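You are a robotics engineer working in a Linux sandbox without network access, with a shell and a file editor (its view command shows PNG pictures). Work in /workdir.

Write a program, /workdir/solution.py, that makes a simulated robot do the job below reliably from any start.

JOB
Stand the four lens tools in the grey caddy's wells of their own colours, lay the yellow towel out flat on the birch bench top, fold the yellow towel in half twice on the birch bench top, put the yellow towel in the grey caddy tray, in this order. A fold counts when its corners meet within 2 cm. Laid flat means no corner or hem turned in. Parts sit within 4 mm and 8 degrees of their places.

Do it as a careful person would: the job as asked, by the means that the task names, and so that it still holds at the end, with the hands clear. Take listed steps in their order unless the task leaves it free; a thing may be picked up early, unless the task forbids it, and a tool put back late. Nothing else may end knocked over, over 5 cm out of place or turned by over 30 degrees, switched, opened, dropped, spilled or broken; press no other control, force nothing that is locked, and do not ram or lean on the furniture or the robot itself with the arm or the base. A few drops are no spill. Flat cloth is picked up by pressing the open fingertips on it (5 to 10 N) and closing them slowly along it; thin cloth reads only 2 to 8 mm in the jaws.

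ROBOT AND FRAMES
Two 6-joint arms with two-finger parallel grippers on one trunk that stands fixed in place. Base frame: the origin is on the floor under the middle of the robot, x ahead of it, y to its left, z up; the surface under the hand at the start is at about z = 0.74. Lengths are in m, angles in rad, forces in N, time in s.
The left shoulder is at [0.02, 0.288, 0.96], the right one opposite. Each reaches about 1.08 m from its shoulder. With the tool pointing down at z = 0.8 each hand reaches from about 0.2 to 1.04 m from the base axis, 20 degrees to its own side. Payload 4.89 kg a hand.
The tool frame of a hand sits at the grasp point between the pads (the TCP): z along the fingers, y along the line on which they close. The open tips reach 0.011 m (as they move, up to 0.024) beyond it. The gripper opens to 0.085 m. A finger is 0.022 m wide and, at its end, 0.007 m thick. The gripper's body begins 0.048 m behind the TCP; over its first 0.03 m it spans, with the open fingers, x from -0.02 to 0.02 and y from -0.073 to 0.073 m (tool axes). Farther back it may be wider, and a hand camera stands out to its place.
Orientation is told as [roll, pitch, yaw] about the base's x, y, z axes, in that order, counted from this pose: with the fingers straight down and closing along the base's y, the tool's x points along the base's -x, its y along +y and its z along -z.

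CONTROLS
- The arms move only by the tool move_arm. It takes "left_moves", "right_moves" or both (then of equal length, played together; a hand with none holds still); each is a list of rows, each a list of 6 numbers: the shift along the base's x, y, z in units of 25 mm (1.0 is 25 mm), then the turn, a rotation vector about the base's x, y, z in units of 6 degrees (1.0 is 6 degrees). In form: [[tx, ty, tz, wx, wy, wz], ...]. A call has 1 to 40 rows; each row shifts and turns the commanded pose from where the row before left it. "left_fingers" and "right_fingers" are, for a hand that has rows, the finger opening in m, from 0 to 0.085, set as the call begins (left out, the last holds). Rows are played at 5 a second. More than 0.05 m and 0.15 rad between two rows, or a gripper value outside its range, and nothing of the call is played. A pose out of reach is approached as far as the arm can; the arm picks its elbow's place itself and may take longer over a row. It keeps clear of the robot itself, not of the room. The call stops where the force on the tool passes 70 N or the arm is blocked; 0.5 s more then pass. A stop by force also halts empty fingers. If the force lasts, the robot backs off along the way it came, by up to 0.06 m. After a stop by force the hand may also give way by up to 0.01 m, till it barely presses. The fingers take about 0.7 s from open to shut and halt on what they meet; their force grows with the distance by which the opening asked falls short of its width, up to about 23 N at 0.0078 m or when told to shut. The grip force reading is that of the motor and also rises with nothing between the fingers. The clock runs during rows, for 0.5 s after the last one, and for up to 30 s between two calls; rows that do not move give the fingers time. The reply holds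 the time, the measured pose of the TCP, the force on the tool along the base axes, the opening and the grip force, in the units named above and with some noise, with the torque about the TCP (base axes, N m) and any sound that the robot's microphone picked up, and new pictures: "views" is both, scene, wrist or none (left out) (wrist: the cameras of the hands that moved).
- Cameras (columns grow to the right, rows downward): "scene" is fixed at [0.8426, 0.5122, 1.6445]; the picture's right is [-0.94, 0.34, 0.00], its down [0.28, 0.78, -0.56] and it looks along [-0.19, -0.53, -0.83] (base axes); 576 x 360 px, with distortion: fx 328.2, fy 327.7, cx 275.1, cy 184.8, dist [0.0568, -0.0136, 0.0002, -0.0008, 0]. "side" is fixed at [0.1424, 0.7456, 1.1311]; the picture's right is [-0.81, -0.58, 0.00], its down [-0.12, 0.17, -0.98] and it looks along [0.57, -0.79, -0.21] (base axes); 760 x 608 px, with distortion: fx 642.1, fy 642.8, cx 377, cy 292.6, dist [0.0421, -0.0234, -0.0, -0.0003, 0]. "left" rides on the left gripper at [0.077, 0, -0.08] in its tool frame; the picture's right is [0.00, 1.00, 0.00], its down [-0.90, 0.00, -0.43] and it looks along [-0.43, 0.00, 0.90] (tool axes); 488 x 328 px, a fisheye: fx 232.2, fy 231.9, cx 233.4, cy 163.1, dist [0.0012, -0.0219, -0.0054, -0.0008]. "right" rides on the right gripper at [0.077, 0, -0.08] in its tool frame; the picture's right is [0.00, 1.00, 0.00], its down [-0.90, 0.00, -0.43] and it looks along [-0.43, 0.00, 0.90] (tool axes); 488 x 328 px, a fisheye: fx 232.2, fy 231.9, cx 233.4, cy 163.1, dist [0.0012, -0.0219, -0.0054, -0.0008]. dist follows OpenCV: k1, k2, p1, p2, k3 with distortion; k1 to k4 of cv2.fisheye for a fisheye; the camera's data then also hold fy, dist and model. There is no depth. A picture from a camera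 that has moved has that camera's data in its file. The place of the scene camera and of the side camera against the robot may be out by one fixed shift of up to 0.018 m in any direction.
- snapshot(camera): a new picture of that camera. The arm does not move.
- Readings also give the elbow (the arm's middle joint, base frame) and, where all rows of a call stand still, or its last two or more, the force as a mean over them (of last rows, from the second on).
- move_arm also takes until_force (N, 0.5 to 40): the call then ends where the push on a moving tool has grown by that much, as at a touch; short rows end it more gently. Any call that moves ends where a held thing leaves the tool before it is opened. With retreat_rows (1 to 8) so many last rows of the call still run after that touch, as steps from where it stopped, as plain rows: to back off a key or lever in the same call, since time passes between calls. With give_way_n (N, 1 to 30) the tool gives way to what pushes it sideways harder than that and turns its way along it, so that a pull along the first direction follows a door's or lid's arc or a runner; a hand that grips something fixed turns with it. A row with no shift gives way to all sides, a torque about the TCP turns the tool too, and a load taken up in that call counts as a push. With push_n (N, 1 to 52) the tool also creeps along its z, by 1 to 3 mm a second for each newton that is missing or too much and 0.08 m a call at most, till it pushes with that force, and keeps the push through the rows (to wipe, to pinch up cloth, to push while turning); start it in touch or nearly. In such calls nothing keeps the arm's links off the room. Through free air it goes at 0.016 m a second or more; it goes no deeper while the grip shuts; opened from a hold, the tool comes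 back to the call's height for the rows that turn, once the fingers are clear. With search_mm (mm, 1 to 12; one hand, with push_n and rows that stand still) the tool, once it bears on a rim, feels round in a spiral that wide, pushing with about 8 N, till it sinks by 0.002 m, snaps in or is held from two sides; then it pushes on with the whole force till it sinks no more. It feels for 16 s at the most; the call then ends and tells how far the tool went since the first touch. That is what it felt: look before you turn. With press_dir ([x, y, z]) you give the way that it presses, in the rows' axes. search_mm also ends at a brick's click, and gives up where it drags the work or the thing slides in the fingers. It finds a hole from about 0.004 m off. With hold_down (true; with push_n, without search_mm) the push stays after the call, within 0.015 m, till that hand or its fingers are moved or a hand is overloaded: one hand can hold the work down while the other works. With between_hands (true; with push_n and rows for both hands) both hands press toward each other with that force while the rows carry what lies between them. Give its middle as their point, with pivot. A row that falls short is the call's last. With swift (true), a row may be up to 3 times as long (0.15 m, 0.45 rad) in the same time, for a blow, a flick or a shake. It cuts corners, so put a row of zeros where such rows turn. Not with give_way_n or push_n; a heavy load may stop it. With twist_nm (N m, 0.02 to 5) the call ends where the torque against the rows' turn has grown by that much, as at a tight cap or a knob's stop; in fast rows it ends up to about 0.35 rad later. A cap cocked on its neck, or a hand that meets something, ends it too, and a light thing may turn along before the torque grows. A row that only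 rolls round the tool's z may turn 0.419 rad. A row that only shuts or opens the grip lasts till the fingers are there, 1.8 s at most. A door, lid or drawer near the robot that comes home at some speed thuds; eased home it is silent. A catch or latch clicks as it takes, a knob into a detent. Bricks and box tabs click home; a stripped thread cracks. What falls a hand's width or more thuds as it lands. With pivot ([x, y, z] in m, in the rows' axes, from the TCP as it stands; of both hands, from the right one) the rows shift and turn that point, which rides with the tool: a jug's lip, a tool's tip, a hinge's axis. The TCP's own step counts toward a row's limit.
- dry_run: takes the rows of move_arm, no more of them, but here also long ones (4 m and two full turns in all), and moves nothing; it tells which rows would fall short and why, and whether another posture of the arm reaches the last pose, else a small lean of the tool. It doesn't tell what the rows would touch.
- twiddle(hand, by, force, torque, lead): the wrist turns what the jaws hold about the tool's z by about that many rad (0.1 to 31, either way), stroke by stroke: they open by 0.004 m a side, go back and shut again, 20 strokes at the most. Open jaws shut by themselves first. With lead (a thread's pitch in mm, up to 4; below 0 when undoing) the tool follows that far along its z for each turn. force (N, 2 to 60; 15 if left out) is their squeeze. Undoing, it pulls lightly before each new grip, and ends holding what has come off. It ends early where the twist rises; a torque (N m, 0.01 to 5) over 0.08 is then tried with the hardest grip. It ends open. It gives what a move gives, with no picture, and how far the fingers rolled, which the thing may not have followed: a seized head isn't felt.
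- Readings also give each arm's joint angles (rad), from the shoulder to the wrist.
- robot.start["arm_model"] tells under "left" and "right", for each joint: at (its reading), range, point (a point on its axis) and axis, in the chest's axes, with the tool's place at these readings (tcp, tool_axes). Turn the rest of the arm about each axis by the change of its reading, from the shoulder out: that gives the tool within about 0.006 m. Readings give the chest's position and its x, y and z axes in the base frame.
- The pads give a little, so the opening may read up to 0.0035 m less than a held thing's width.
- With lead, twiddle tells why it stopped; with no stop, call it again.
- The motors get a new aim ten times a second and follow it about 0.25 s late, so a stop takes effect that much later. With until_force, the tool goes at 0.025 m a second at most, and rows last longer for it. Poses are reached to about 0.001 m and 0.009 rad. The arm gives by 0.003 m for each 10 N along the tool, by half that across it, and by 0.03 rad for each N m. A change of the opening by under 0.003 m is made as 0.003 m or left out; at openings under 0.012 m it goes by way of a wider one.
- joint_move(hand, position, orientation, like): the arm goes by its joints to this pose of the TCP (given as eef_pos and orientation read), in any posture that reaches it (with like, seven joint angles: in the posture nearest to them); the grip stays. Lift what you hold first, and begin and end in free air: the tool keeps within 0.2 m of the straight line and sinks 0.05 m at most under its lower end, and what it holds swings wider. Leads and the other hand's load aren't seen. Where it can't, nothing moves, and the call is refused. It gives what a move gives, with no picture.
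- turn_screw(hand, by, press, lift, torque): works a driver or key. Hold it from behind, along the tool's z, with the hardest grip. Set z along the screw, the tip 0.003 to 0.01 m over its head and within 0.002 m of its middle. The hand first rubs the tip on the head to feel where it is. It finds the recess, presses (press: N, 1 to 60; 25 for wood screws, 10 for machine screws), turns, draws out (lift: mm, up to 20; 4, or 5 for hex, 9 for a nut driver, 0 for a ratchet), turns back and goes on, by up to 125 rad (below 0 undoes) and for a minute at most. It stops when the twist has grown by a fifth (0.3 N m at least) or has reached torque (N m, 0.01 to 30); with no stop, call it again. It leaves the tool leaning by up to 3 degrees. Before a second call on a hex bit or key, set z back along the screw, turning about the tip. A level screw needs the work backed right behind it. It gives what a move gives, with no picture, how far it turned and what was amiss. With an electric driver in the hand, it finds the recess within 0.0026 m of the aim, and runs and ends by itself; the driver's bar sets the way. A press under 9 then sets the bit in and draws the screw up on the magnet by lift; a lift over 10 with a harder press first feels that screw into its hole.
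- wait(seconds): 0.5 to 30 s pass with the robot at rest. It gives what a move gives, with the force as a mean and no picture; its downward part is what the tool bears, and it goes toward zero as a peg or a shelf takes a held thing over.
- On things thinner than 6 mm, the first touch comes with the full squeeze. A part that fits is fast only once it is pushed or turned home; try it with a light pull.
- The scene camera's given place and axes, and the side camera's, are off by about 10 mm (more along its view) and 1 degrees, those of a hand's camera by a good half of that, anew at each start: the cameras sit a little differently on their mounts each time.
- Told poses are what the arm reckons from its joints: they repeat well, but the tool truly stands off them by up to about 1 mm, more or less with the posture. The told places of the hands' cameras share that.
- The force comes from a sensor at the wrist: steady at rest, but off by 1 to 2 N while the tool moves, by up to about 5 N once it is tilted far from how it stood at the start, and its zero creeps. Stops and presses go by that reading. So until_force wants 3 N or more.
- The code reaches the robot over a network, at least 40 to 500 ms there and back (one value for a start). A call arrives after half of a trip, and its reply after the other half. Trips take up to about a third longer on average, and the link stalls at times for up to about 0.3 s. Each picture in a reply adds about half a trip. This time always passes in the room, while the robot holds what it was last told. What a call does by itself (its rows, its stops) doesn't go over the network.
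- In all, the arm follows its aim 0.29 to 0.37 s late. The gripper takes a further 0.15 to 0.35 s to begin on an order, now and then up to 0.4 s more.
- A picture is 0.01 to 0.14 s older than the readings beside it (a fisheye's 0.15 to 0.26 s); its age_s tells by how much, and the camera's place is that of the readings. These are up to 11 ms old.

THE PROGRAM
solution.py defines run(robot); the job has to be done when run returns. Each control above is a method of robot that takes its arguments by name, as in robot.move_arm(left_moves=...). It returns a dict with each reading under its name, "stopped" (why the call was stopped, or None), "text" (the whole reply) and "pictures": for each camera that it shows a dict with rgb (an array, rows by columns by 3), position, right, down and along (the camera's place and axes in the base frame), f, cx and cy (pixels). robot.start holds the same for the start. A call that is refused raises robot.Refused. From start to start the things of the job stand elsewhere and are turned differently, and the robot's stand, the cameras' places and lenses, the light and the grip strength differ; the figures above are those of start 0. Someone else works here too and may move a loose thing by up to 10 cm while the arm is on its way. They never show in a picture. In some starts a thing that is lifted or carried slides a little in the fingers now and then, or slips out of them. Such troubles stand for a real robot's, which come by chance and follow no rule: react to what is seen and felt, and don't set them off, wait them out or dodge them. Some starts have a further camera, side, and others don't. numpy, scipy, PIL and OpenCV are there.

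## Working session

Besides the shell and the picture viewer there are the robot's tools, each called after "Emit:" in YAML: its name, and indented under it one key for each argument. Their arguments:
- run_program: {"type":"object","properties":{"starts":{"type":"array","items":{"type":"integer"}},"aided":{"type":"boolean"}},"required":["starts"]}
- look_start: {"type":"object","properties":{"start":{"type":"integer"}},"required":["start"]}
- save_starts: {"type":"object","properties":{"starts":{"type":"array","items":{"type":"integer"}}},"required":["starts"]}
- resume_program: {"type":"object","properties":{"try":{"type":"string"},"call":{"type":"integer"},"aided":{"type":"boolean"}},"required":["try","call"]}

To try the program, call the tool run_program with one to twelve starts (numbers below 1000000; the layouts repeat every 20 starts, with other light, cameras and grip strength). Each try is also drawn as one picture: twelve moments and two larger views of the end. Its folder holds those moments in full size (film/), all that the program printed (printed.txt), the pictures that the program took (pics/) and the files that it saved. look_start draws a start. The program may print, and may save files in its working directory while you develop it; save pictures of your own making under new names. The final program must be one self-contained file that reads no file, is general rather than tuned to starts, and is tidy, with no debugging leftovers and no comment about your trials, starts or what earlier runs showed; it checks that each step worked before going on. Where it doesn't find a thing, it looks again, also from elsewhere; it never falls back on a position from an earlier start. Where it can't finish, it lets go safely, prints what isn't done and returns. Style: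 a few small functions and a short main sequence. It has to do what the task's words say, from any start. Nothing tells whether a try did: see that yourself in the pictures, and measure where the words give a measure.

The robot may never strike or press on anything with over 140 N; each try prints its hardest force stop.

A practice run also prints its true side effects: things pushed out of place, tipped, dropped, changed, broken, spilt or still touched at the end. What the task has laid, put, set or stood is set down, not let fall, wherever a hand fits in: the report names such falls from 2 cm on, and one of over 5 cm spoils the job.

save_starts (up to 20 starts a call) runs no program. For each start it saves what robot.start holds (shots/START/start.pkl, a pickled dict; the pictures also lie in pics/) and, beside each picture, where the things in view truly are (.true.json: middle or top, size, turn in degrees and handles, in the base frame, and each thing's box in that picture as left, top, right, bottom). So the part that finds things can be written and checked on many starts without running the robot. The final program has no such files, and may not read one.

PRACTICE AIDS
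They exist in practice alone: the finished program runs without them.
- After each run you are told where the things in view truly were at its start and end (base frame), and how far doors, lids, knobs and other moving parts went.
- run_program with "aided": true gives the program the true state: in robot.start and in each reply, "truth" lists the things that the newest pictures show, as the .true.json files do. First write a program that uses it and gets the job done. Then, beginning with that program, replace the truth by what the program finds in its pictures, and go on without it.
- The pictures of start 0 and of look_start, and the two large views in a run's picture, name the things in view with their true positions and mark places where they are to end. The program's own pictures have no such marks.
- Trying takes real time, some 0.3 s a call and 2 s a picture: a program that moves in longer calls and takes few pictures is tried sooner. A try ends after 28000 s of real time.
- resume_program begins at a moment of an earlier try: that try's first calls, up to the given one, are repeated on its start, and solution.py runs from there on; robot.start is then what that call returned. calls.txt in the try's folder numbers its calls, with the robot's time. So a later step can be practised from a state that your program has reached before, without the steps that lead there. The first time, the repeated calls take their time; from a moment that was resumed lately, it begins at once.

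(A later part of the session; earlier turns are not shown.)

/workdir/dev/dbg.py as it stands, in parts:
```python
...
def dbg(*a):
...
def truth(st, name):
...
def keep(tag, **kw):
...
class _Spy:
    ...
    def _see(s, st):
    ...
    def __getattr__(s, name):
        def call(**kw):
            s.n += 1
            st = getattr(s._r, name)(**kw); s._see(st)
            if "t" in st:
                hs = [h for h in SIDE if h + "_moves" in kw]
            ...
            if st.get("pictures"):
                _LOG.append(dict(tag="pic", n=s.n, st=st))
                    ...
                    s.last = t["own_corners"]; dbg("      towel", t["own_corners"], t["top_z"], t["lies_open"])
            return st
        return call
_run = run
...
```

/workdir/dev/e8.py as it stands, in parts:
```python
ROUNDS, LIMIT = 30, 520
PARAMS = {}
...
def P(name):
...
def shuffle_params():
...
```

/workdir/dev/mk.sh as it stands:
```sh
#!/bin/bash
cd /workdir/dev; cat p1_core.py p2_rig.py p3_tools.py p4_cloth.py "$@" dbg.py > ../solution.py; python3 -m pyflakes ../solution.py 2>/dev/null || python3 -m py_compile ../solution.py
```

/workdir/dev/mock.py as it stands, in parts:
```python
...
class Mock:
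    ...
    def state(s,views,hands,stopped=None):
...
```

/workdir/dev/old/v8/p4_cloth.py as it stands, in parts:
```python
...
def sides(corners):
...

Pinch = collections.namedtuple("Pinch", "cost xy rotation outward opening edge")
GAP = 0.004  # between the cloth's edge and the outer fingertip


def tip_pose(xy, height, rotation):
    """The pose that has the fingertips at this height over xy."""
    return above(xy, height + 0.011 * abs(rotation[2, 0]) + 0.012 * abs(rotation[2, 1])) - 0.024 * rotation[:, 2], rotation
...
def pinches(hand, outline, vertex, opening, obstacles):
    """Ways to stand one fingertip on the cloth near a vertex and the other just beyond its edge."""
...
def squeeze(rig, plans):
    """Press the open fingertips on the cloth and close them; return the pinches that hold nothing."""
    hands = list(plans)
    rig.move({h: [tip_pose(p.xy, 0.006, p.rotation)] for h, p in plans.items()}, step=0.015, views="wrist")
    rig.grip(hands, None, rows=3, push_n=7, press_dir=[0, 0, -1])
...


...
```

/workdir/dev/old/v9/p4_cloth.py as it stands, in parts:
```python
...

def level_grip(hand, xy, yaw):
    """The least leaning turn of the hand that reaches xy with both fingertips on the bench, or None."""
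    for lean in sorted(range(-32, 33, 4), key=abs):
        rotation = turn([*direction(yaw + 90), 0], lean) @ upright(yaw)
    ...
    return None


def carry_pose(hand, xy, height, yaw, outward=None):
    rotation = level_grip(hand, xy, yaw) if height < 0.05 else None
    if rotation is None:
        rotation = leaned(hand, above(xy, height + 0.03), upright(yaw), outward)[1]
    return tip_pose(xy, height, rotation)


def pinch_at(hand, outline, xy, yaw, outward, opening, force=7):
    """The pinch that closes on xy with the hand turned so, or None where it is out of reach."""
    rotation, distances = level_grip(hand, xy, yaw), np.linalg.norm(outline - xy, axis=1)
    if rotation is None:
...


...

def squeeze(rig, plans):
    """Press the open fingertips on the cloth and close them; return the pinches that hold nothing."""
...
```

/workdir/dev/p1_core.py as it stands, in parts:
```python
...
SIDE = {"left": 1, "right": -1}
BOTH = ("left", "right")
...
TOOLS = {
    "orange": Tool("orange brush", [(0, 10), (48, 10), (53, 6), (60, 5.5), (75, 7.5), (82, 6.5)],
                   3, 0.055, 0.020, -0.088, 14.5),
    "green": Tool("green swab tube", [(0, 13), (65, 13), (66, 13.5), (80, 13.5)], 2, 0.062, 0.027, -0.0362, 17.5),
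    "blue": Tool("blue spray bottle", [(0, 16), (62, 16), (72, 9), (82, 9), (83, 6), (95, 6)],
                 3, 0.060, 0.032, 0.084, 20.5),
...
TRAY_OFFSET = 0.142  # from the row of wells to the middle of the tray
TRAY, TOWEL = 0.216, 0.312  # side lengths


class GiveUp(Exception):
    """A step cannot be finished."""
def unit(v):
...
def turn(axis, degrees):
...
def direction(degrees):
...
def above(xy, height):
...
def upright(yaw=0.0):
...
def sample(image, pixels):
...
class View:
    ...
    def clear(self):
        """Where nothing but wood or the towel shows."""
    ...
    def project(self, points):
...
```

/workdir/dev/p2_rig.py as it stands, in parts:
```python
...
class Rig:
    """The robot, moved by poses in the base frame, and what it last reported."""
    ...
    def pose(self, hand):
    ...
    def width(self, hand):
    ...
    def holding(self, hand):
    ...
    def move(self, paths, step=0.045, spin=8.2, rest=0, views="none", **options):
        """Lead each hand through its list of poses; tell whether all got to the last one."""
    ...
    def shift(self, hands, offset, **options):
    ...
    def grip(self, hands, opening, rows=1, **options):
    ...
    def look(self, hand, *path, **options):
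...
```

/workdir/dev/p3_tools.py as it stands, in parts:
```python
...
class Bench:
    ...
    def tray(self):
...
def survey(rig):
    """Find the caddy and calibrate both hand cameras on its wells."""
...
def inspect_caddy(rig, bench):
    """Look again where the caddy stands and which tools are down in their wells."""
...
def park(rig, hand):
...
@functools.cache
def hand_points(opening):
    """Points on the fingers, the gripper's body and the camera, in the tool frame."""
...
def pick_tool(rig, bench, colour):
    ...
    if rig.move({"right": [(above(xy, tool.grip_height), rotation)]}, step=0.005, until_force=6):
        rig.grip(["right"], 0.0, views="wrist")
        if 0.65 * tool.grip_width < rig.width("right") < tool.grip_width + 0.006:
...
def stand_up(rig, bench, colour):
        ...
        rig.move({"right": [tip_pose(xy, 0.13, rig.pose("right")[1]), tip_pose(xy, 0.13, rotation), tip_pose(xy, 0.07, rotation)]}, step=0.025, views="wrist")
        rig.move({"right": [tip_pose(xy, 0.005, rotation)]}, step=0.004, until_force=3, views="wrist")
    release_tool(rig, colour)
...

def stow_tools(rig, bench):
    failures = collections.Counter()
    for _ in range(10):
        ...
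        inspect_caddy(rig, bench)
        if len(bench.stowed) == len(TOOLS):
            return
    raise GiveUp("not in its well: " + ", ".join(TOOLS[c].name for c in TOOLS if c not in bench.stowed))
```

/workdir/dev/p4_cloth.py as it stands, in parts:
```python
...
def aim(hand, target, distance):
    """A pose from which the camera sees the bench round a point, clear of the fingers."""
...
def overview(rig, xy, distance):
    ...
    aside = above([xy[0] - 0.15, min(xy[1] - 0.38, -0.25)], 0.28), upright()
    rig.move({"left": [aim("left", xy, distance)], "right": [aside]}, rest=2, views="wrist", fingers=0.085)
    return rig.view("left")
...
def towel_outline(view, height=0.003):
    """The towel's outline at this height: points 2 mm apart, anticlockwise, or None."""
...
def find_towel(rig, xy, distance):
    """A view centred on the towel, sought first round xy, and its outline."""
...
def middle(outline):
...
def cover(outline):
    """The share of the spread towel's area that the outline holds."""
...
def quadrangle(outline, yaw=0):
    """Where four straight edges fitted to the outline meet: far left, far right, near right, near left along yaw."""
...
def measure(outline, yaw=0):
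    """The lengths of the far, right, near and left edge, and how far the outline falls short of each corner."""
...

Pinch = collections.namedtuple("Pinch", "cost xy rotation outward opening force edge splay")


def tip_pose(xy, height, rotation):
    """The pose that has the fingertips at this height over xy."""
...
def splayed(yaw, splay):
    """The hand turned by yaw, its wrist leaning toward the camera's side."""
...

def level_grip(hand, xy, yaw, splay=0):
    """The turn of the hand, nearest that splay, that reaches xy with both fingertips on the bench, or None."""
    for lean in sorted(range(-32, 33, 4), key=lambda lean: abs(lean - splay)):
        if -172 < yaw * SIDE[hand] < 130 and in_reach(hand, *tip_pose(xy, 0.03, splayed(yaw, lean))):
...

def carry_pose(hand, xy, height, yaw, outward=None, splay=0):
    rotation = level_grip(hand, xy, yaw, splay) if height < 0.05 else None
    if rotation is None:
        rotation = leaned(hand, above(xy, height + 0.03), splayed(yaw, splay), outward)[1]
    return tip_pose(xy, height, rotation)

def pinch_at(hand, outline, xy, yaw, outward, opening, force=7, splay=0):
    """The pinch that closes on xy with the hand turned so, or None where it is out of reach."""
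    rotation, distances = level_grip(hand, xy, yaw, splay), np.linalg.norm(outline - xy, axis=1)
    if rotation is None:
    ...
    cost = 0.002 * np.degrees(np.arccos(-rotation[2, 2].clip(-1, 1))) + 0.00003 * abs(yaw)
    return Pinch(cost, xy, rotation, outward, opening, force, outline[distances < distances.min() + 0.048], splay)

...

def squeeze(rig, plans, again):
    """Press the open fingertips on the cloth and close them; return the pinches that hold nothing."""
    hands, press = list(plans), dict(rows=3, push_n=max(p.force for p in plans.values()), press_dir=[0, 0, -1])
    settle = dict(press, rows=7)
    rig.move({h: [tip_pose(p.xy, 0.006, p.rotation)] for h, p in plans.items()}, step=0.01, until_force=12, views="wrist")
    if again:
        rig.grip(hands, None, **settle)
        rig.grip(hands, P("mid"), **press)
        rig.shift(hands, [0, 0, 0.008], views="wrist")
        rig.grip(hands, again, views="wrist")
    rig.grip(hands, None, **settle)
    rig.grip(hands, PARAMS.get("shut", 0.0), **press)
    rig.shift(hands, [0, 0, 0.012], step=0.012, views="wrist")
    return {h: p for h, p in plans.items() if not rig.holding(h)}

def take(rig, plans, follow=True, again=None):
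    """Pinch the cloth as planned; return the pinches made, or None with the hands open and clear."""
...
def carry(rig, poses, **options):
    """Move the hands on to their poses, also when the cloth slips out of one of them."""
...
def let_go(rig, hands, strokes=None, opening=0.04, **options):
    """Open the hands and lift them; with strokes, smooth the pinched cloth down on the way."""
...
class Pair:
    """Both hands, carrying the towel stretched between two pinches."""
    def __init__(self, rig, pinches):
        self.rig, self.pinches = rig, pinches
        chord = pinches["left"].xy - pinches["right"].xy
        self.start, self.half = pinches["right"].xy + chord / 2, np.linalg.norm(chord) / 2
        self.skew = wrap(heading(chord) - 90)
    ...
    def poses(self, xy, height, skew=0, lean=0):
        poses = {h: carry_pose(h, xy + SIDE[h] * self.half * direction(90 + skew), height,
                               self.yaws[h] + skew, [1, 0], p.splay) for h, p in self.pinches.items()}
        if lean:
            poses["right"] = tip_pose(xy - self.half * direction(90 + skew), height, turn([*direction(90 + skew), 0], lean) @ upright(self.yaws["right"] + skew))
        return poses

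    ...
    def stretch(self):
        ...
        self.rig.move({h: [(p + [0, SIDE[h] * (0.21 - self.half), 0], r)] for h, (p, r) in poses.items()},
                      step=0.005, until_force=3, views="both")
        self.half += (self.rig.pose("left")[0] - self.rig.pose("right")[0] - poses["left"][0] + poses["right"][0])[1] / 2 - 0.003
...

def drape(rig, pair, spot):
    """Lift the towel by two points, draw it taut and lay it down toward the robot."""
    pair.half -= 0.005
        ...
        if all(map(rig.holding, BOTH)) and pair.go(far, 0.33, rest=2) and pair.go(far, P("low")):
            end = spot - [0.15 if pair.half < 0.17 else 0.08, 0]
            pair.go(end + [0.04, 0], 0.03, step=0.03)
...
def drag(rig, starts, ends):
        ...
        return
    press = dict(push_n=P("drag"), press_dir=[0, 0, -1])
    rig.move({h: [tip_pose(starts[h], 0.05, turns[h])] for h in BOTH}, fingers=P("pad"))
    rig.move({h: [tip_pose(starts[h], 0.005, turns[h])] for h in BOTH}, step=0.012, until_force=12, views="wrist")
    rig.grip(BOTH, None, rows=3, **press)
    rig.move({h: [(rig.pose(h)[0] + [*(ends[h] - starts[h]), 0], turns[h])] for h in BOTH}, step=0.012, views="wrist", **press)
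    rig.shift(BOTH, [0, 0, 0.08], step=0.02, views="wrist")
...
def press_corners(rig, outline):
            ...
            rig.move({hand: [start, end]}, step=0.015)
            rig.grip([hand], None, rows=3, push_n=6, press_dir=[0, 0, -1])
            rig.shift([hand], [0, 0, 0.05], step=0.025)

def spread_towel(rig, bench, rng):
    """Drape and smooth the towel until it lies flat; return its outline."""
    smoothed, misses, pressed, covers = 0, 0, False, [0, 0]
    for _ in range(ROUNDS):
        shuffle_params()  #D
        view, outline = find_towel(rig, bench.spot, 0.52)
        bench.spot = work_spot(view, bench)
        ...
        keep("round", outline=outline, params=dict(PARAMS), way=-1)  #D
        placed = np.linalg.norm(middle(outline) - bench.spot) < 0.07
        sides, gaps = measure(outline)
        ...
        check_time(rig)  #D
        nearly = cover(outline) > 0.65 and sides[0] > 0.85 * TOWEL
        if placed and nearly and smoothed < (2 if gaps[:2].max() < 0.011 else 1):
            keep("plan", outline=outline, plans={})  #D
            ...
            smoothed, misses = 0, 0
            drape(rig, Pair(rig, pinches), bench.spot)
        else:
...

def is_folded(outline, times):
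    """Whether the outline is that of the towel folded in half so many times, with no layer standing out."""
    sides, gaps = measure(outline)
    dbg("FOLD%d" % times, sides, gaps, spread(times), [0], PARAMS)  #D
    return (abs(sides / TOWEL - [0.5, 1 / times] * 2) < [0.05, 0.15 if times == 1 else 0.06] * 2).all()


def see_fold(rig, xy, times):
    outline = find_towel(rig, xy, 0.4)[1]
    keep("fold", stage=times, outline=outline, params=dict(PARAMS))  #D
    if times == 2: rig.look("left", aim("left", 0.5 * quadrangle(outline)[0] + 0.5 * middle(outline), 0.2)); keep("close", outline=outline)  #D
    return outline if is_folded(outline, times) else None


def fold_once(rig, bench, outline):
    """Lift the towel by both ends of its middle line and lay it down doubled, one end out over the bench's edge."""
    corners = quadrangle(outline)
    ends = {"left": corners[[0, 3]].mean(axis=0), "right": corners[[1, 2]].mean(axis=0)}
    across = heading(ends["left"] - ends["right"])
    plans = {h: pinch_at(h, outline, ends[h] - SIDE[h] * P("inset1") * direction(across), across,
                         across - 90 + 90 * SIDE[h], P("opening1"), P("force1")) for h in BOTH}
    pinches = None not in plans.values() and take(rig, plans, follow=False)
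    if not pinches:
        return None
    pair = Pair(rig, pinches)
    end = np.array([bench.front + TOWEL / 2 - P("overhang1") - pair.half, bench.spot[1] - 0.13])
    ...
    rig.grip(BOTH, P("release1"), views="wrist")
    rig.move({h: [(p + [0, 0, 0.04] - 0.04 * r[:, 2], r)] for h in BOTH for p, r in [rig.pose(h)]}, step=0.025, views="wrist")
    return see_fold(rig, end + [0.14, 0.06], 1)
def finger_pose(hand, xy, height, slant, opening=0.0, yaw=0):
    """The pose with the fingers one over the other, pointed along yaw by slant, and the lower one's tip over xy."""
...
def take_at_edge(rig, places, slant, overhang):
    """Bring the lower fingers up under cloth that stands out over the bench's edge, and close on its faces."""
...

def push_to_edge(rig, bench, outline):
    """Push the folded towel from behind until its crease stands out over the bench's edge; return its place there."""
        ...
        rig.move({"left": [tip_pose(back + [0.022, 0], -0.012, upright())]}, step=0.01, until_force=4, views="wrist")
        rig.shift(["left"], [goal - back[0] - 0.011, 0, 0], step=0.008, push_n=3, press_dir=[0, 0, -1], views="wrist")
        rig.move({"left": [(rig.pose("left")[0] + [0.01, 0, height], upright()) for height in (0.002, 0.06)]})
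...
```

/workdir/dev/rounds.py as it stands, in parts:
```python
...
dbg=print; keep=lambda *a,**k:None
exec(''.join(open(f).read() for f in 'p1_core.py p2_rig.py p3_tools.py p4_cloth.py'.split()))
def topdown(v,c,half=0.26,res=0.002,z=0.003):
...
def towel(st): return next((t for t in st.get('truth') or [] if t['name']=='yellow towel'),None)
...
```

```bash
cd /workdir/dev; mkdir -p old/v16 && cp p1_core.py p2_rig.py p3_tools.py p4_cloth.py e8.py dbg.py old/v16/
python3 - <<'EOF'
import re
s=open('p4_cloth.py').read()
def rep(a,b,n=1):
    global s
    assert s.count(a)>=1,(a,s.count(a))
    if n: assert s.count(a)==n,(a,s.count(a))
    s=s.replace(a,b)
# squeeze / take
rep('''def squeeze(rig, plans, again):''','''def squeeze(rig, plans):''')
rep('''    hands, press = list(plans), dict(rows=3, push_n=max(p.force for p in plans.values()), press_dir=[0, 0, -1])
    settle = dict(press, rows=7)
''','''    hands = list(plans)
''')
rep('''    if again:
        rig.grip(hands, None, **settle)
        rig.grip(hands, P("mid"), **press)
        rig.shift(hands, [0, 0, 0.008], views="wrist")
        rig.grip(hands, again, views="wrist")
    rig.grip(hands, None, **settle)
    rig.grip(hands, PARAMS.get("shut", 0.0), **press)
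''','''    rig.grip(hands, None, rows=7, **pressing(7))
    rig.grip(hands, 0.0, rows=3, **pressing(7))
''')
rep('follow=True, again=None','follow=True')
rep('squeeze(rig, plans, again)','squeeze(rig, plans)')
rep('"cost xy rotation outward opening force edge splay")\n','''"cost xy rotation outward opening edge")


def pressing(force):
    return dict(push_n=force, press_dir=[0, 0, -1])
''')
rep('def level_grip(hand, xy, yaw, splay=0):\n    """The turn of the hand, nearest that splay, that','def level_grip(hand, xy, yaw):\n    """The most upright turn of the hand that')
rep('key=lambda lean: abs(lean - splay)):','key=abs):')
rep('''def carry_pose(hand, xy, height, yaw, outward=None, splay=0):
    rotation = level_grip(hand, xy, yaw, splay) if''','''def carry_pose(hand, xy, height, yaw, outward=None):
    rotation = level_grip(hand, xy, yaw) if''')
rep('splayed(yaw, splay), outward)[1]','upright(yaw), outward)[1]')
rep('opening, force=7, splay=0):','opening):')
rep('level_grip(hand, xy, yaw, splay), np','level_grip(hand, xy, yaw), np')
rep('opening, force, outline[distances < distances.min() + 0.048], splay)','opening, outline[distances < distances.min() + 0.048])')
rep('''        poses = {h: carry_pose(h, xy + SIDE[h] * self.half * direction(90 + skew), height,
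                               self.yaws[h] + skew, [1, 0], p.splay) for h, p in self.pinches.items()}
        if lean:
            poses["right"] = tip_pose(xy - self.half * direction(90 + skew), height, turn([*direction(90 + skew), 0], lean) @ upright(self.yaws["right"] + skew))
''','''        across = direction(90 + skew)
        poses = {h: carry_pose(h, xy + SIDE[h] * self.half * across, height, yaw + skew, [1, 0]) for h, yaw in self.yaws.items()}
        if lean:
            poses["right"] = tip_pose(xy - self.half * across, height, turn([*across, 0], lean) @ upright(self.yaws["right"] + skew))
''')
rep('''        self.rig, self.pinches = rig, pinches
        chord = pinches["left"].xy - pinches["right"].xy
''','''        self.rig, chord = rig, pinches["left"].xy - pinches["right"].xy
''')
rep(', P("opening1"), P("force1"))',', P("opening1"))')
rep('''    press = dict(push_n=P("drag"), press_dir=[0, 0, -1])
''','')
rep('rows=3, **press)\n    rig.move({h: [(rig.pose(h)[0] + [*(ends','rows=3, **pressing(5))\n    rig.move({h: [(rig.pose(h)[0] + [*(ends')
rep('views="wrist", **press)','**pressing(5))')
rep('rows=3, push_n=6, press_dir=[0, 0, -1])','rows=3, **pressing(6))')
rep('push_n=3, press_dir=[0, 0, -1], views="wrist")','**pressing(3))')
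# drape
rep('''def drape(rig, pair, spot):
    """Lift the towel by two points, draw it taut and lay it down toward the robot."""''','''def drape(rig, pair, spot, share):
    """Lift the towel by two points, draw it taut and lay it down toward the robot, the less far the more it is bunched."""''')
rep('end = spot - [0.15 if pair.half < 0.17 else 0.08, 0]','end = spot - [np.interp(share, [0.4, 0.7], [0.06, 0.13]) if pair.half < 0.17 else 0.05, 0]')
rep('drape(rig, Pair(rig, pinches), bench.spot)','drape(rig, Pair(rig, pinches), bench.spot, cover(outline))')
rep('placed = np.linalg.norm(middle(outline) - bench.spot) < 0.07','placed = (abs(middle(outline) - bench.spot) < [0.12, 0.07]).all()')
rep('nearly = cover(outline) > 0.65 and sides[0] > 0.85 * TOWEL','nearly = cover(outline) > 0.72 and 0.88 < sides[0] / TOWEL < 1.1')
rep('(2 if gaps[:2].max() < 0.011 else 1)','(2 if cover(outline) > 0.93 and gaps[:2].max() < 0.011 else 1)')
vals=dict(along=0.025,inset=0.012,opening=0.056,low=0.27,height=0.004,wipe=0.02,release=0.06,pad=0.02,spread=0.005,inset1=0.018,opening1=0.045,drop1=0.008,release1=0.025,
 overhang1='HEM_OVERHANG',overhang='CREASE_OVERHANG',inset2=0.018,slack=0.004,pull=0.055,ahead=1,release2=0.022,last=0.15,tilt=52,away=0.012,slant=58,slant2=50,drop3=0.022,release3=0.035)
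for k,v in vals.items(): s=s.replace('P("%s")'%k,str(v))
# pictures only where used
s=s.replace('rest=2, views="wrist"','rest=2, VIEWS')
s=s.replace(', views="wrist"','').replace(', views="both"','')
s=s.replace('VIEWS','views="wrist"')
open('p4_cloth.py','w').write(s)
t=open('p3_tools.py').read()
t=t.replace('rig.grip(["right"], 0.0, views="wrist")','rig.grip(["right"], 0.0)').replace('step=0.025, views="wrist")','step=0.025)').replace('until_force=3, views="wrist")','until_force=3)')
open('p3_tools.py','w').write(t)
c=open('p1_core.py').read()
c=c.replace('TRAY, TOWEL = 0.216, 0.312  # side lengths\n','TRAY, TOWEL = 0.216, 0.312  # side lengths\nHEM_OVERHANG, CREASE_OVERHANG = 0.019, 0.042  # how far the folded towel stands out over the bench\'s edge to be gripped\n')
open('p1_core.py','w').write(c)
EOF
grep -n 'P("\|views=\|PARAMS' p3_tools.py p4_cloth.py | cut -c1-170; grep -h "feet" ../runs/049_*/dbg.txt | tail -22
```

```text
p3_tools.py:232:    rig.move({"right": [(above(xy, grip_height - 0.003), rotation)]}, step=0.0045, until_force=4, views="wrist")
p4_cloth.py:18:    rig.move({"left": [aim("left", xy, distance)], "right": [aside]}, rest=2, views="wrist", fingers=0.085)
p4_cloth.py:211:        if not rig.move(path, fingers={h: p.opening for h, p in plans.items()}, rest=2, views="wrist"):
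p4_cloth.py:218:        keep("pinch", plans=dict(plans), params=dict(PARAMS), attempt=attempt)  #D
p4_cloth.py:399:        dbg("ROUND cover %.2f" % cover(outline), is_flat(outline), *measure(outline), bench.spot - bench.caddy[:2], PARAMS)  #D
p4_cloth.py:400:        keep("round", outline=outline, params=dict(PARAMS), way=-1)  #D
p4_cloth.py:440:    dbg("FOLD%d" % times, sides, gaps, spread(times), [0], PARAMS)  #D
p4_cloth.py:446:    keep("fold", stage=times, outline=outline, params=dict(PARAMS))  #D
p4_cloth.py:506:             step=0.015, rest=2, views="wrist")
p4_cloth.py:557:    keep("fold", stage=3, outline=outline, params=dict(PARAMS))  #D
   feet [0.001, 0.003, 0.002, 0.001]
   feet [0.001, 0.004, 0.002, 0.001]
   feet [0.001, 0.004, 0.002, 0.002]
   feet [0.001, 0.003, 0.002, 0.001]
   feet [0.001, 0.003, 0.003, -0.0]
   feet [0.001, 0.003, 0.003, 0.001]
   feet [0.001, 0.003, 0.003, -0.0]
   feet [-0.0, 0.002, 0.002, -0.0]
   feet [0.002, 0.003, 0.002, 0.001]
   feet [0.002, 0.004, 0.002, -0.0]
   feet [0.002, 0.004, 0.002, 0.001]
   feet [0.002, 0.003, 0.002, 0.001]
   feet [0.003, 0.004, 0.003, 0.001]
   feet [0.002, 0.003, 0.003, 0.002]
   feet [0.003, 0.004, 0.003, 0.001]
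   feet [0.001, 0.003, 0.002, -0.0]
   feet [0.001, 0.003, 0.002, -0.0]
   feet [0.001, 0.002, 0.002, -0.0]
   feet [0.002, 0.004, 0.003, 0.001]
   feet [0.002, 0.004, 0.003, 0.001]
   feet [0.002, 0.004, 0.002, 0.002]
   feet [-0.0, 0.003, 0.003, 0.002]
```

```bash
cd /workdir/dev; python3 - <<'EOF'
s=open('p4_cloth.py').read()
def rep(a,b,n=1):
    global s
    assert s.count(a)==n,(a,s.count(a))
    s=s.replace(a,b)
a=s.index('def is_folded'); b=s.index('def fold_once')
s=s[:a]+'''def is_folded(outline, times):
    """Whether the outline is that of the towel folded in half so many times, with no layer standing out."""
    sides = measure(outline)[0]
    dbg("FOLD%d" % times, sides, measure(outline)[1], spread(times), [0], PARAMS)  #D
    return (abs(sides / TOWEL - [0.5, 1 / times] * 2) < [0.05, 0.15 if times == 1 else 0.06] * 2).all()


def roughness(view, outline):
    """How strongly loose edges and creases shade the top of the twice folded towel."""
    grid = np.stack(np.meshgrid(*[np.arange(-0.09, 0.09, 0.001)] * 2), axis=-1) + middle(outline)
    shade = np.log(sample(view.rgb, view.project(above(grid, 0.008)))[..., :2].sum(axis=2) + 0.001)
    inside = cv2.fillPoly(np.zeros(shade.shape, np.uint8), [np.int32((outline - grid[0, 0]) / 0.001)], 1)
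    relief = abs(cv2.GaussianBlur(shade, (0, 0), 1.5) - cv2.GaussianBlur(shade, (0, 0), 4))
    return np.sort(relief * cv2.erode(inside, np.ones((25, 25))), axis=None)[-300]


def see_fold(rig, xy, times):
    """The towel's outline if it lies near xy neatly folded so many times, else None."""
    view, outline = find_towel(rig, xy, 0.4)
    keep("fold", stage=times, outline=outline, params=dict(PARAMS))  #D
    dbg("REPORT rough", times, roughness(view, outline))  #D
    return outline if is_folded(outline, times) and (times == 1 or roughness(view, outline) < 0.045) else None


'''+s[b:]
a=s.index('def push_to_edge')
s=s[:a]+'''# ---------------------------------------------------------------- putting the towel in the tray

def nudge(rig, hand, xy, stroke, opening):
    """Set the fingertips down at xy and slide them along the stroke, pushing the cloth before them."""
    position, rotation = carry_pose(hand, xy, 0, 0)
    rig.move({hand: [(position + [0, 0, 0.05], rotation)]}, fingers=opening)
    rig.move({hand: [(position - [0, 0, 0.012], rotation)]}, step=0.01, until_force=4)
    rig.shift([hand], [*stroke, 0], step=0.008, **pressing(3))
    rig.move({hand: [(rig.pose(hand)[0] + [*(-0.01 * unit(stroke)), height], rotation) for height in (0.002, 0.06)]})


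def push_to_edge(rig, bench, outline):
    """Push the folded towel from behind until its crease stands out over the bench's edge; return its place there."""
    goal = bench.front + TOWEL / 2 - CREASE_OVERHANG
    for _ in range(3):
        back, crease = quadrangle(outline).reshape(2, 2, 2).mean(axis=1)
        dbg("REPORT push", back[0] - goal, crease[0] - bench.front)  #D
        if back[0] < goal + 0.012:
            return np.array([bench.front - 0.003, crease[1]])
        nudge(rig, "left", back + [0.022, 0], [goal - back[0] - 0.011, 0], 0.07)
        outline = find_towel(rig, np.array([bench.front + 0.04, crease[1]]), 0.36)[1]
    return None


def draw_into_tray(rig, xy, tray, yaw):
    """Draw the towel, held by its crease at xy, over the bench and the rim into the tray and leave it there."""
    left = direction(yaw + 90)
    for place, height, slant, course in ((xy - [0.05, 0], 0.05, 10, 0), (xy + [0.1, 0], 0.055, -15, 0),
                                         ([tray[0] - 0.08, xy[1] - 0.02], 0.055, -15, -30), (tray + 0.21 * left, 0.06, -20, -75),
                                         (tray + 0.1 * left, 0.06, -25, yaw - 90), (tray + 0.02 * left, 0.05, -25, yaw - 90),
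                                         (tray - 0.042 * left, 0.022, -30, yaw - 90)):
        carry(rig, {"right": finger_pose("right", place, height, slant, yaw=course)}, step=0.02)
    rig.grip(["right"], 0.035)
    rig.shift(["right"], -0.08 * rig.pose("right")[1][:, 2], step=0.015)


def see_in_tray(rig, tray, yaw):
    """The towel's outline in the tray's own axes if all of it lies in there, else None."""
    outline = towel_outline(rig.look("right", aim("right", tray, 0.33), fingers=0.085), 0.008)
    keep("fold", stage=3, outline=outline, params=dict(PARAMS))  #D
    if outline is None:
        return None
    outline = (outline - tray) @ np.c_[direction(yaw), direction(yaw + 90)]
    dbg("REPORT tray", outline.min(axis=0), outline.max(axis=0), spread(2))  #D
    return outline if abs(outline).max() < TRAY / 2 + 0.005 else None


def put_in_tray(rig, bench, outline):
    """Take the folded towel by its crease, lay it in the tray and nudge its open end to bring the layers level."""
    inspect_caddy(rig, bench)
    xy, (tray, yaw) = push_to_edge(rig, bench, outline), bench.tray()
    park(rig, "left")
    if xy is None or not take_at_edge(rig, {"right": xy}, 58, CREASE_OVERHANG):
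        return let_go(rig, ["right"])
    draw_into_tray(rig, xy, tray, yaw)
    if (outline := see_in_tray(rig, tray, yaw)) is None:
        return None
    (far, end), room, left = quadrangle(outline)[0], outline[:, 1].min() + TRAY / 2, direction(yaw + 90)
    start = tray + (far - 0.03) * direction(yaw) + min(end + 0.015, TRAY / 2 - 0.016) * left
    nudge(rig, "right", start, -min(0.03, room + 0.016) * left, 0.0)
    outline = see_in_tray(rig, tray, yaw)
    return outline if outline is not None and is_folded(outline, 2) else None


# ---------------------------------------------------------------- the job

def stow_towel(rig, bench):
    """Spread the towel, fold it twice and put it in the tray; start over where a step spoils it."""
    rng = np.random.default_rng(0)
    for _ in range(6):
        outline = spread_towel(rig, bench, rng)
        for step in (fold_once, fold_again, put_in_tray):
            if (outline := step(rig, bench, outline)) is None:
                break
        else:
            return
    raise GiveUp("the towel did not stay folded")


def retire(rig):
    """Set down whatever is still held and take both hands clear."""
    for hand in BOTH:
        if rig.holding(hand) and rig.state[f"{hand}_gripper_force"] > 8:
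            here, rotation = rig.pose(hand)
            rig.move({hand: [(above(here, 0.025), rotation)]}, step=0.005, until_force=4)
            let_go(rig, [hand], opening=rig.width(hand) + 0.025)
        park(rig, hand)


def run(robot):
    rig, undone = Rig(robot), "the lens tools and the towel"
    try:
        bench = survey(rig)
        stow_tools(rig, bench)
        keep("mounts", mounts=rig.mounts, caddy=bench.caddy)  #D
        undone = "the towel"
        stow_towel(rig, bench)
        undone = "the lens tools"
        inspect_caddy(rig, bench)
        require_tools(bench)
    except (GiveUp, robot.Refused) as trouble:
        print(f"Not done: {undone} ({trouble}).")
        dbg("GIVEUP", trouble)  #D
    retire(rig)
'''
rep('''        shuffle_params()  #D\n''','')
rep('for _ in range(ROUNDS):','for _ in range(50):')
open('p4_cloth.py','w').write(s)
s=open('p3_tools.py').read()
rep('''        if len(bench.stowed) == len(TOOLS):
            return
    raise GiveUp("not in its well: " + ", ".join(TOOLS[c].name for c in TOOLS if c not in bench.stowed))
''','''        if len(bench.stowed) == len(TOOLS):
            break
    require_tools(bench)
''')
rep('''def stow_tools(rig, bench):
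''','''def require_tools(bench):
    if missing := [tool.name for colour, tool in TOOLS.items() if colour not in bench.stowed]:
        raise GiveUp("not in its well: " + ", ".join(missing))


def stow_tools(rig, bench):
    """Stand each tool in its well, looking again after every mishap."""
''')
open('p3_tools.py','w').write(s)
s=open('p1_core.py').read()
rep('TRAY, TOWEL = 0.216','TRAY, TOWEL = 0.226')
open('p1_core.py','w').write(s)
s=open('dbg.py').read()
rep('''            st = getattr(s._r, name)(**kw); s._see(st)
''','''            names = {f.name for f in _tb.extract_stack()}
            added = name == "move_arm" and kw.get("views", "none") == "none" and bool(names & WATCH)
            if added: kw["views"] = "wrist"
            st = getattr(s._r, name)(**kw); s._see(st)
''')
rep('''            return st
''','''            return dict(st, pictures={}) if added else st
''')
open('dbg.py','w').write(s)
EOF
cat > e9.py <<'EOF'


PARAMS, LIMIT = {}, 650
WATCH = {"nudge", "stand_up"}
def check_time(rig):
    if rig.state["t"] > LIMIT: raise GiveUp("time")
def spread(folds):
    t = _Spy.it.truth.get("yellow towel")
    if not t: return None
    c = np.array(t["own_corners"]); d = sorted(round(1000 * np.linalg.norm(a - b)) for a, b in itertools.combinations(c, 2))
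    return "TRUE", (d[:2] if folds == 1 else d), t["top_z"]
EOF
./mk.sh e9.py; cat mock.py | head -60; for a in "0.852 0.2" "0.952 0.3" "0.753 0.3"; do python3 mock.py $a 1 2>&1 | tail -8; done
```

```text
"""Kinematic stand-in with painted pictures: only for catching exceptions and unreachable poses."""
import sys,pickle,os,time; import numpy as np, cv2
from scipy.spatial.transform import Rotation as Rot
os.makedirs('/tmp/mock',exist_ok=True); src=open('/workdir/solution.py').read(); os.chdir('/tmp/mock')
S={}; exec(compile(src,'/workdir/solution.py','exec'),S)
sys.path.insert(0,'/workdir/dev'); import ik
Q={h:None for h in ('left','right')}
bx,by=(float(a) for a in sys.argv[1:3]); front=bx-0.3325; wells=np.array([front+0.134,by-0.5,0])
st0=pickle.load(open('/workdir/shots/0/start.pkl','rb')); P0=st0['pictures']['left']
COL=dict(red=(170,35,40),orange=(210,100,20),green=(40,120,50),blue=(30,80,170))
class Refused(Exception): pass
class Mock:
    Refused=Refused
    def __init__(s):
        s.p={h:np.array(st0[h+'_eef_pos']) for h in ('left','right')}; s.R={h:S['DOWN'].copy() for h in s.p}; s.w={h:0.085 for h in s.p}
        s.tools={c:np.array([front+0.05,wells[1]-0.1+0.1*i,0.74]) for i,c in enumerate(COL)}; s.held=None; s.t=0; s.n=0; s.cloth={h:False for h in s.p}
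        c=np.array([front+0.19,wells[1]+0.34]); a=0.156
        T=S['turn']([0,0,1],-20)[:2,:2]; sq=[(a,a),(a,-a),(-a,-a),(-a,a)]
        s.shapes=[c+np.array(q) for q in ([(0.1,0),(0.03,0.03),(0,0.1),(-0.1,0.02),(-0.02,-0.1)],[(-0.14,0.21),(-0.14,-0.21),(0.08,0.02)])+([(a,a),(a,-a),(-a+0.03,-a),(-a+0.03,a)],)+(sq,)*int(sys.argv[3])+(np.array([(a,a/2),(a,-a/2),(-a,-a/2),(-a,a/2)])+[-0.062,0.0],np.array(sq)/2+[-0.1,-0.03],[(0.17,-0.26),(0.17,-0.42),(0.01,-0.42),(0.01,-0.26)])]
        s.start=s.state('both',[])
    def pic(s,h):
        R,p=s.R[h],s.p[h]; ax=np.array([[0,1,0],[-0.9026,0,-0.4305],[-0.4305,0,0.9026]])@R.T
        d=dict(P0,position=p+R@[0.077,0,-0.08],right=ax[0],down=ax[1],along=ax[2]); v=S['View'](d,np.zeros(6))
        im=np.full((328,488,3),90,np.uint8); px=np.mgrid[0:328,0:488][::-1].reshape(2,-1).T
        if not hasattr(s,'loc'): s.loc=v.rays(px)@ax.T
        r=s.loc@ax; xy=v.place[:2]+r[:,:2]*((0.74-v.place[2])/np.minimum(r[:,2:],-1e-3)); f=im.reshape(-1,3)
        f[(xy[:,0]>front)&(xy[:,0]<front+0.665)&(xy[:,1]>by-0.7)&(xy[:,1]<by+0.7)]=(190,157,107)
        f[(abs(xy[:,0]-wells[0]-0.114)<0.14)&(abs(xy[:,1]-wells[1])<0.118)]=(60,60,62)
        f[np.linalg.norm(xy-[front+0.22,wells[1]+0.66],axis=1)<0.1]=(30,110,110)
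        m=cv2.fillPoly(np.zeros((2000,2000),np.uint8),[np.round((s.shapes[0]+[0,1])*1000).astype(np.int32)],1)
        ij=np.clip(np.round((xy+[0,1])*1000),0,1999).astype(int); f[m[ij[:,1],ij[:,0]]>0]=(190,160,45)
        a=np.linspace(0,6.283,24); ring=np.c_[np.cos(a),np.sin(a),0*a]; discs=[]
        for c,t in S['TOOLS'].items():
            discs+=[(np.r_[S['well_place'](wells,c),0.74+z],t.well_radius/1000,COL[c]) for z in np.linspace(0.003,0.0265,12)]
            pr=np.array(t.profile)/1000
            discs+=[(s.tools[c]+[0,0,z],np.interp(z,*pr.T),COL[c] if z<=pr[t.coloured-1,0] else (220,220,220)) for z in np.linspace(0,pr[-1,0],40)]
        for c,r,col in sorted(discs,key=lambda d:d[0][2]):
            q=v.project(c+r*ring)
            if abs(q).max()<900: cv2.fillConvexPoly(im,np.round(q*16).astype(np.int32),col,cv2.LINE_AA,4)
        return dict(d,rgb=im)
    def state(s,views,hands,stopped=None):
        d=dict(t=s.t,stopped=stopped,text='',pictures={h:s.pic(h) for h in (s.p if views=='both' else hands if views=='wrist' else [])})
        for h in s.p:
            d.update({h+'_eef_pos':s.p[h].round(4).tolist(),h+'_orientation':Rot.from_matrix(s.R[h]@S['DOWN']).as_euler('xyz').round(3).tolist(),h+'_ft_force':[0,0,0],h+'_moment':[0,0,0],h+'_gripper_width':s.w[h],h+'_gripper_force':0 if s.w[h]>0.01 and not (s.held and h=="right") else 30})
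        return d
    def dry_run(s,**k):
        assert all(len(v)<=40 for v in k.values()); return dict(stopped=None,text='every row is in reach')
    def snapshot(s,camera): return dict(stopped=None,text='',pictures={camera:s.pic(camera)})
    def move_arm(s,views='none',**k):
        hands=[h for h in s.p if h+'_moves' in k]; stopped=None; drop=False
        assert len({len(k[h+'_moves']) for h in hands})==1
        for h in hands:
            rows=np.array(k[h+'_moves']); assert len(rows)<=40 and np.linalg.norm(rows[:,:3],axis=1).max()<=2 and np.linalg.norm(rows[:,3:],axis=1).max()*6<=8.59
            w=k.get(h+'_fingers')
            if w is not None:
                assert 0<=w<=0.085; s.w[h]=w
                near=[c for c,q in s.tools.items() if np.linalg.norm(q[:2]-s.p[h][:2])<0.01 and s.p[h][2]<q[2]+0.08]
                if w==0 and near: s.held=near[0]; s.w[h]=S['TOOLS'][near[0]].grip_width
                elif w==0: s.cloth[h]='push_n' in k or s.p[h][0]<front+0.03; s.w[h]=0.002*s.cloth[h]
                else:
done
done
JOINT 141 4 left [0.41  0.202 0.729] [ 0.74 -0.28 -0.62] -0.1 4 0.0
JOINT 143 2 left [0.422 0.204 0.745] [ 0.74 -0.28 -0.62] -0.02 4 0.0
JOINT 144 2 left [0.41  0.205 0.758] [ 0.74 -0.28 -0.62] -0.06 4 0.0
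JOINT 145 3 left [0.4   0.205 0.763] [ 0.74 -0.28 -0.62] -0.11 4 0.0
JOINT 145 4 left [0.4   0.205 0.763] [ 0.74 -0.28 -0.62] -0.11 4 0.0
done
```

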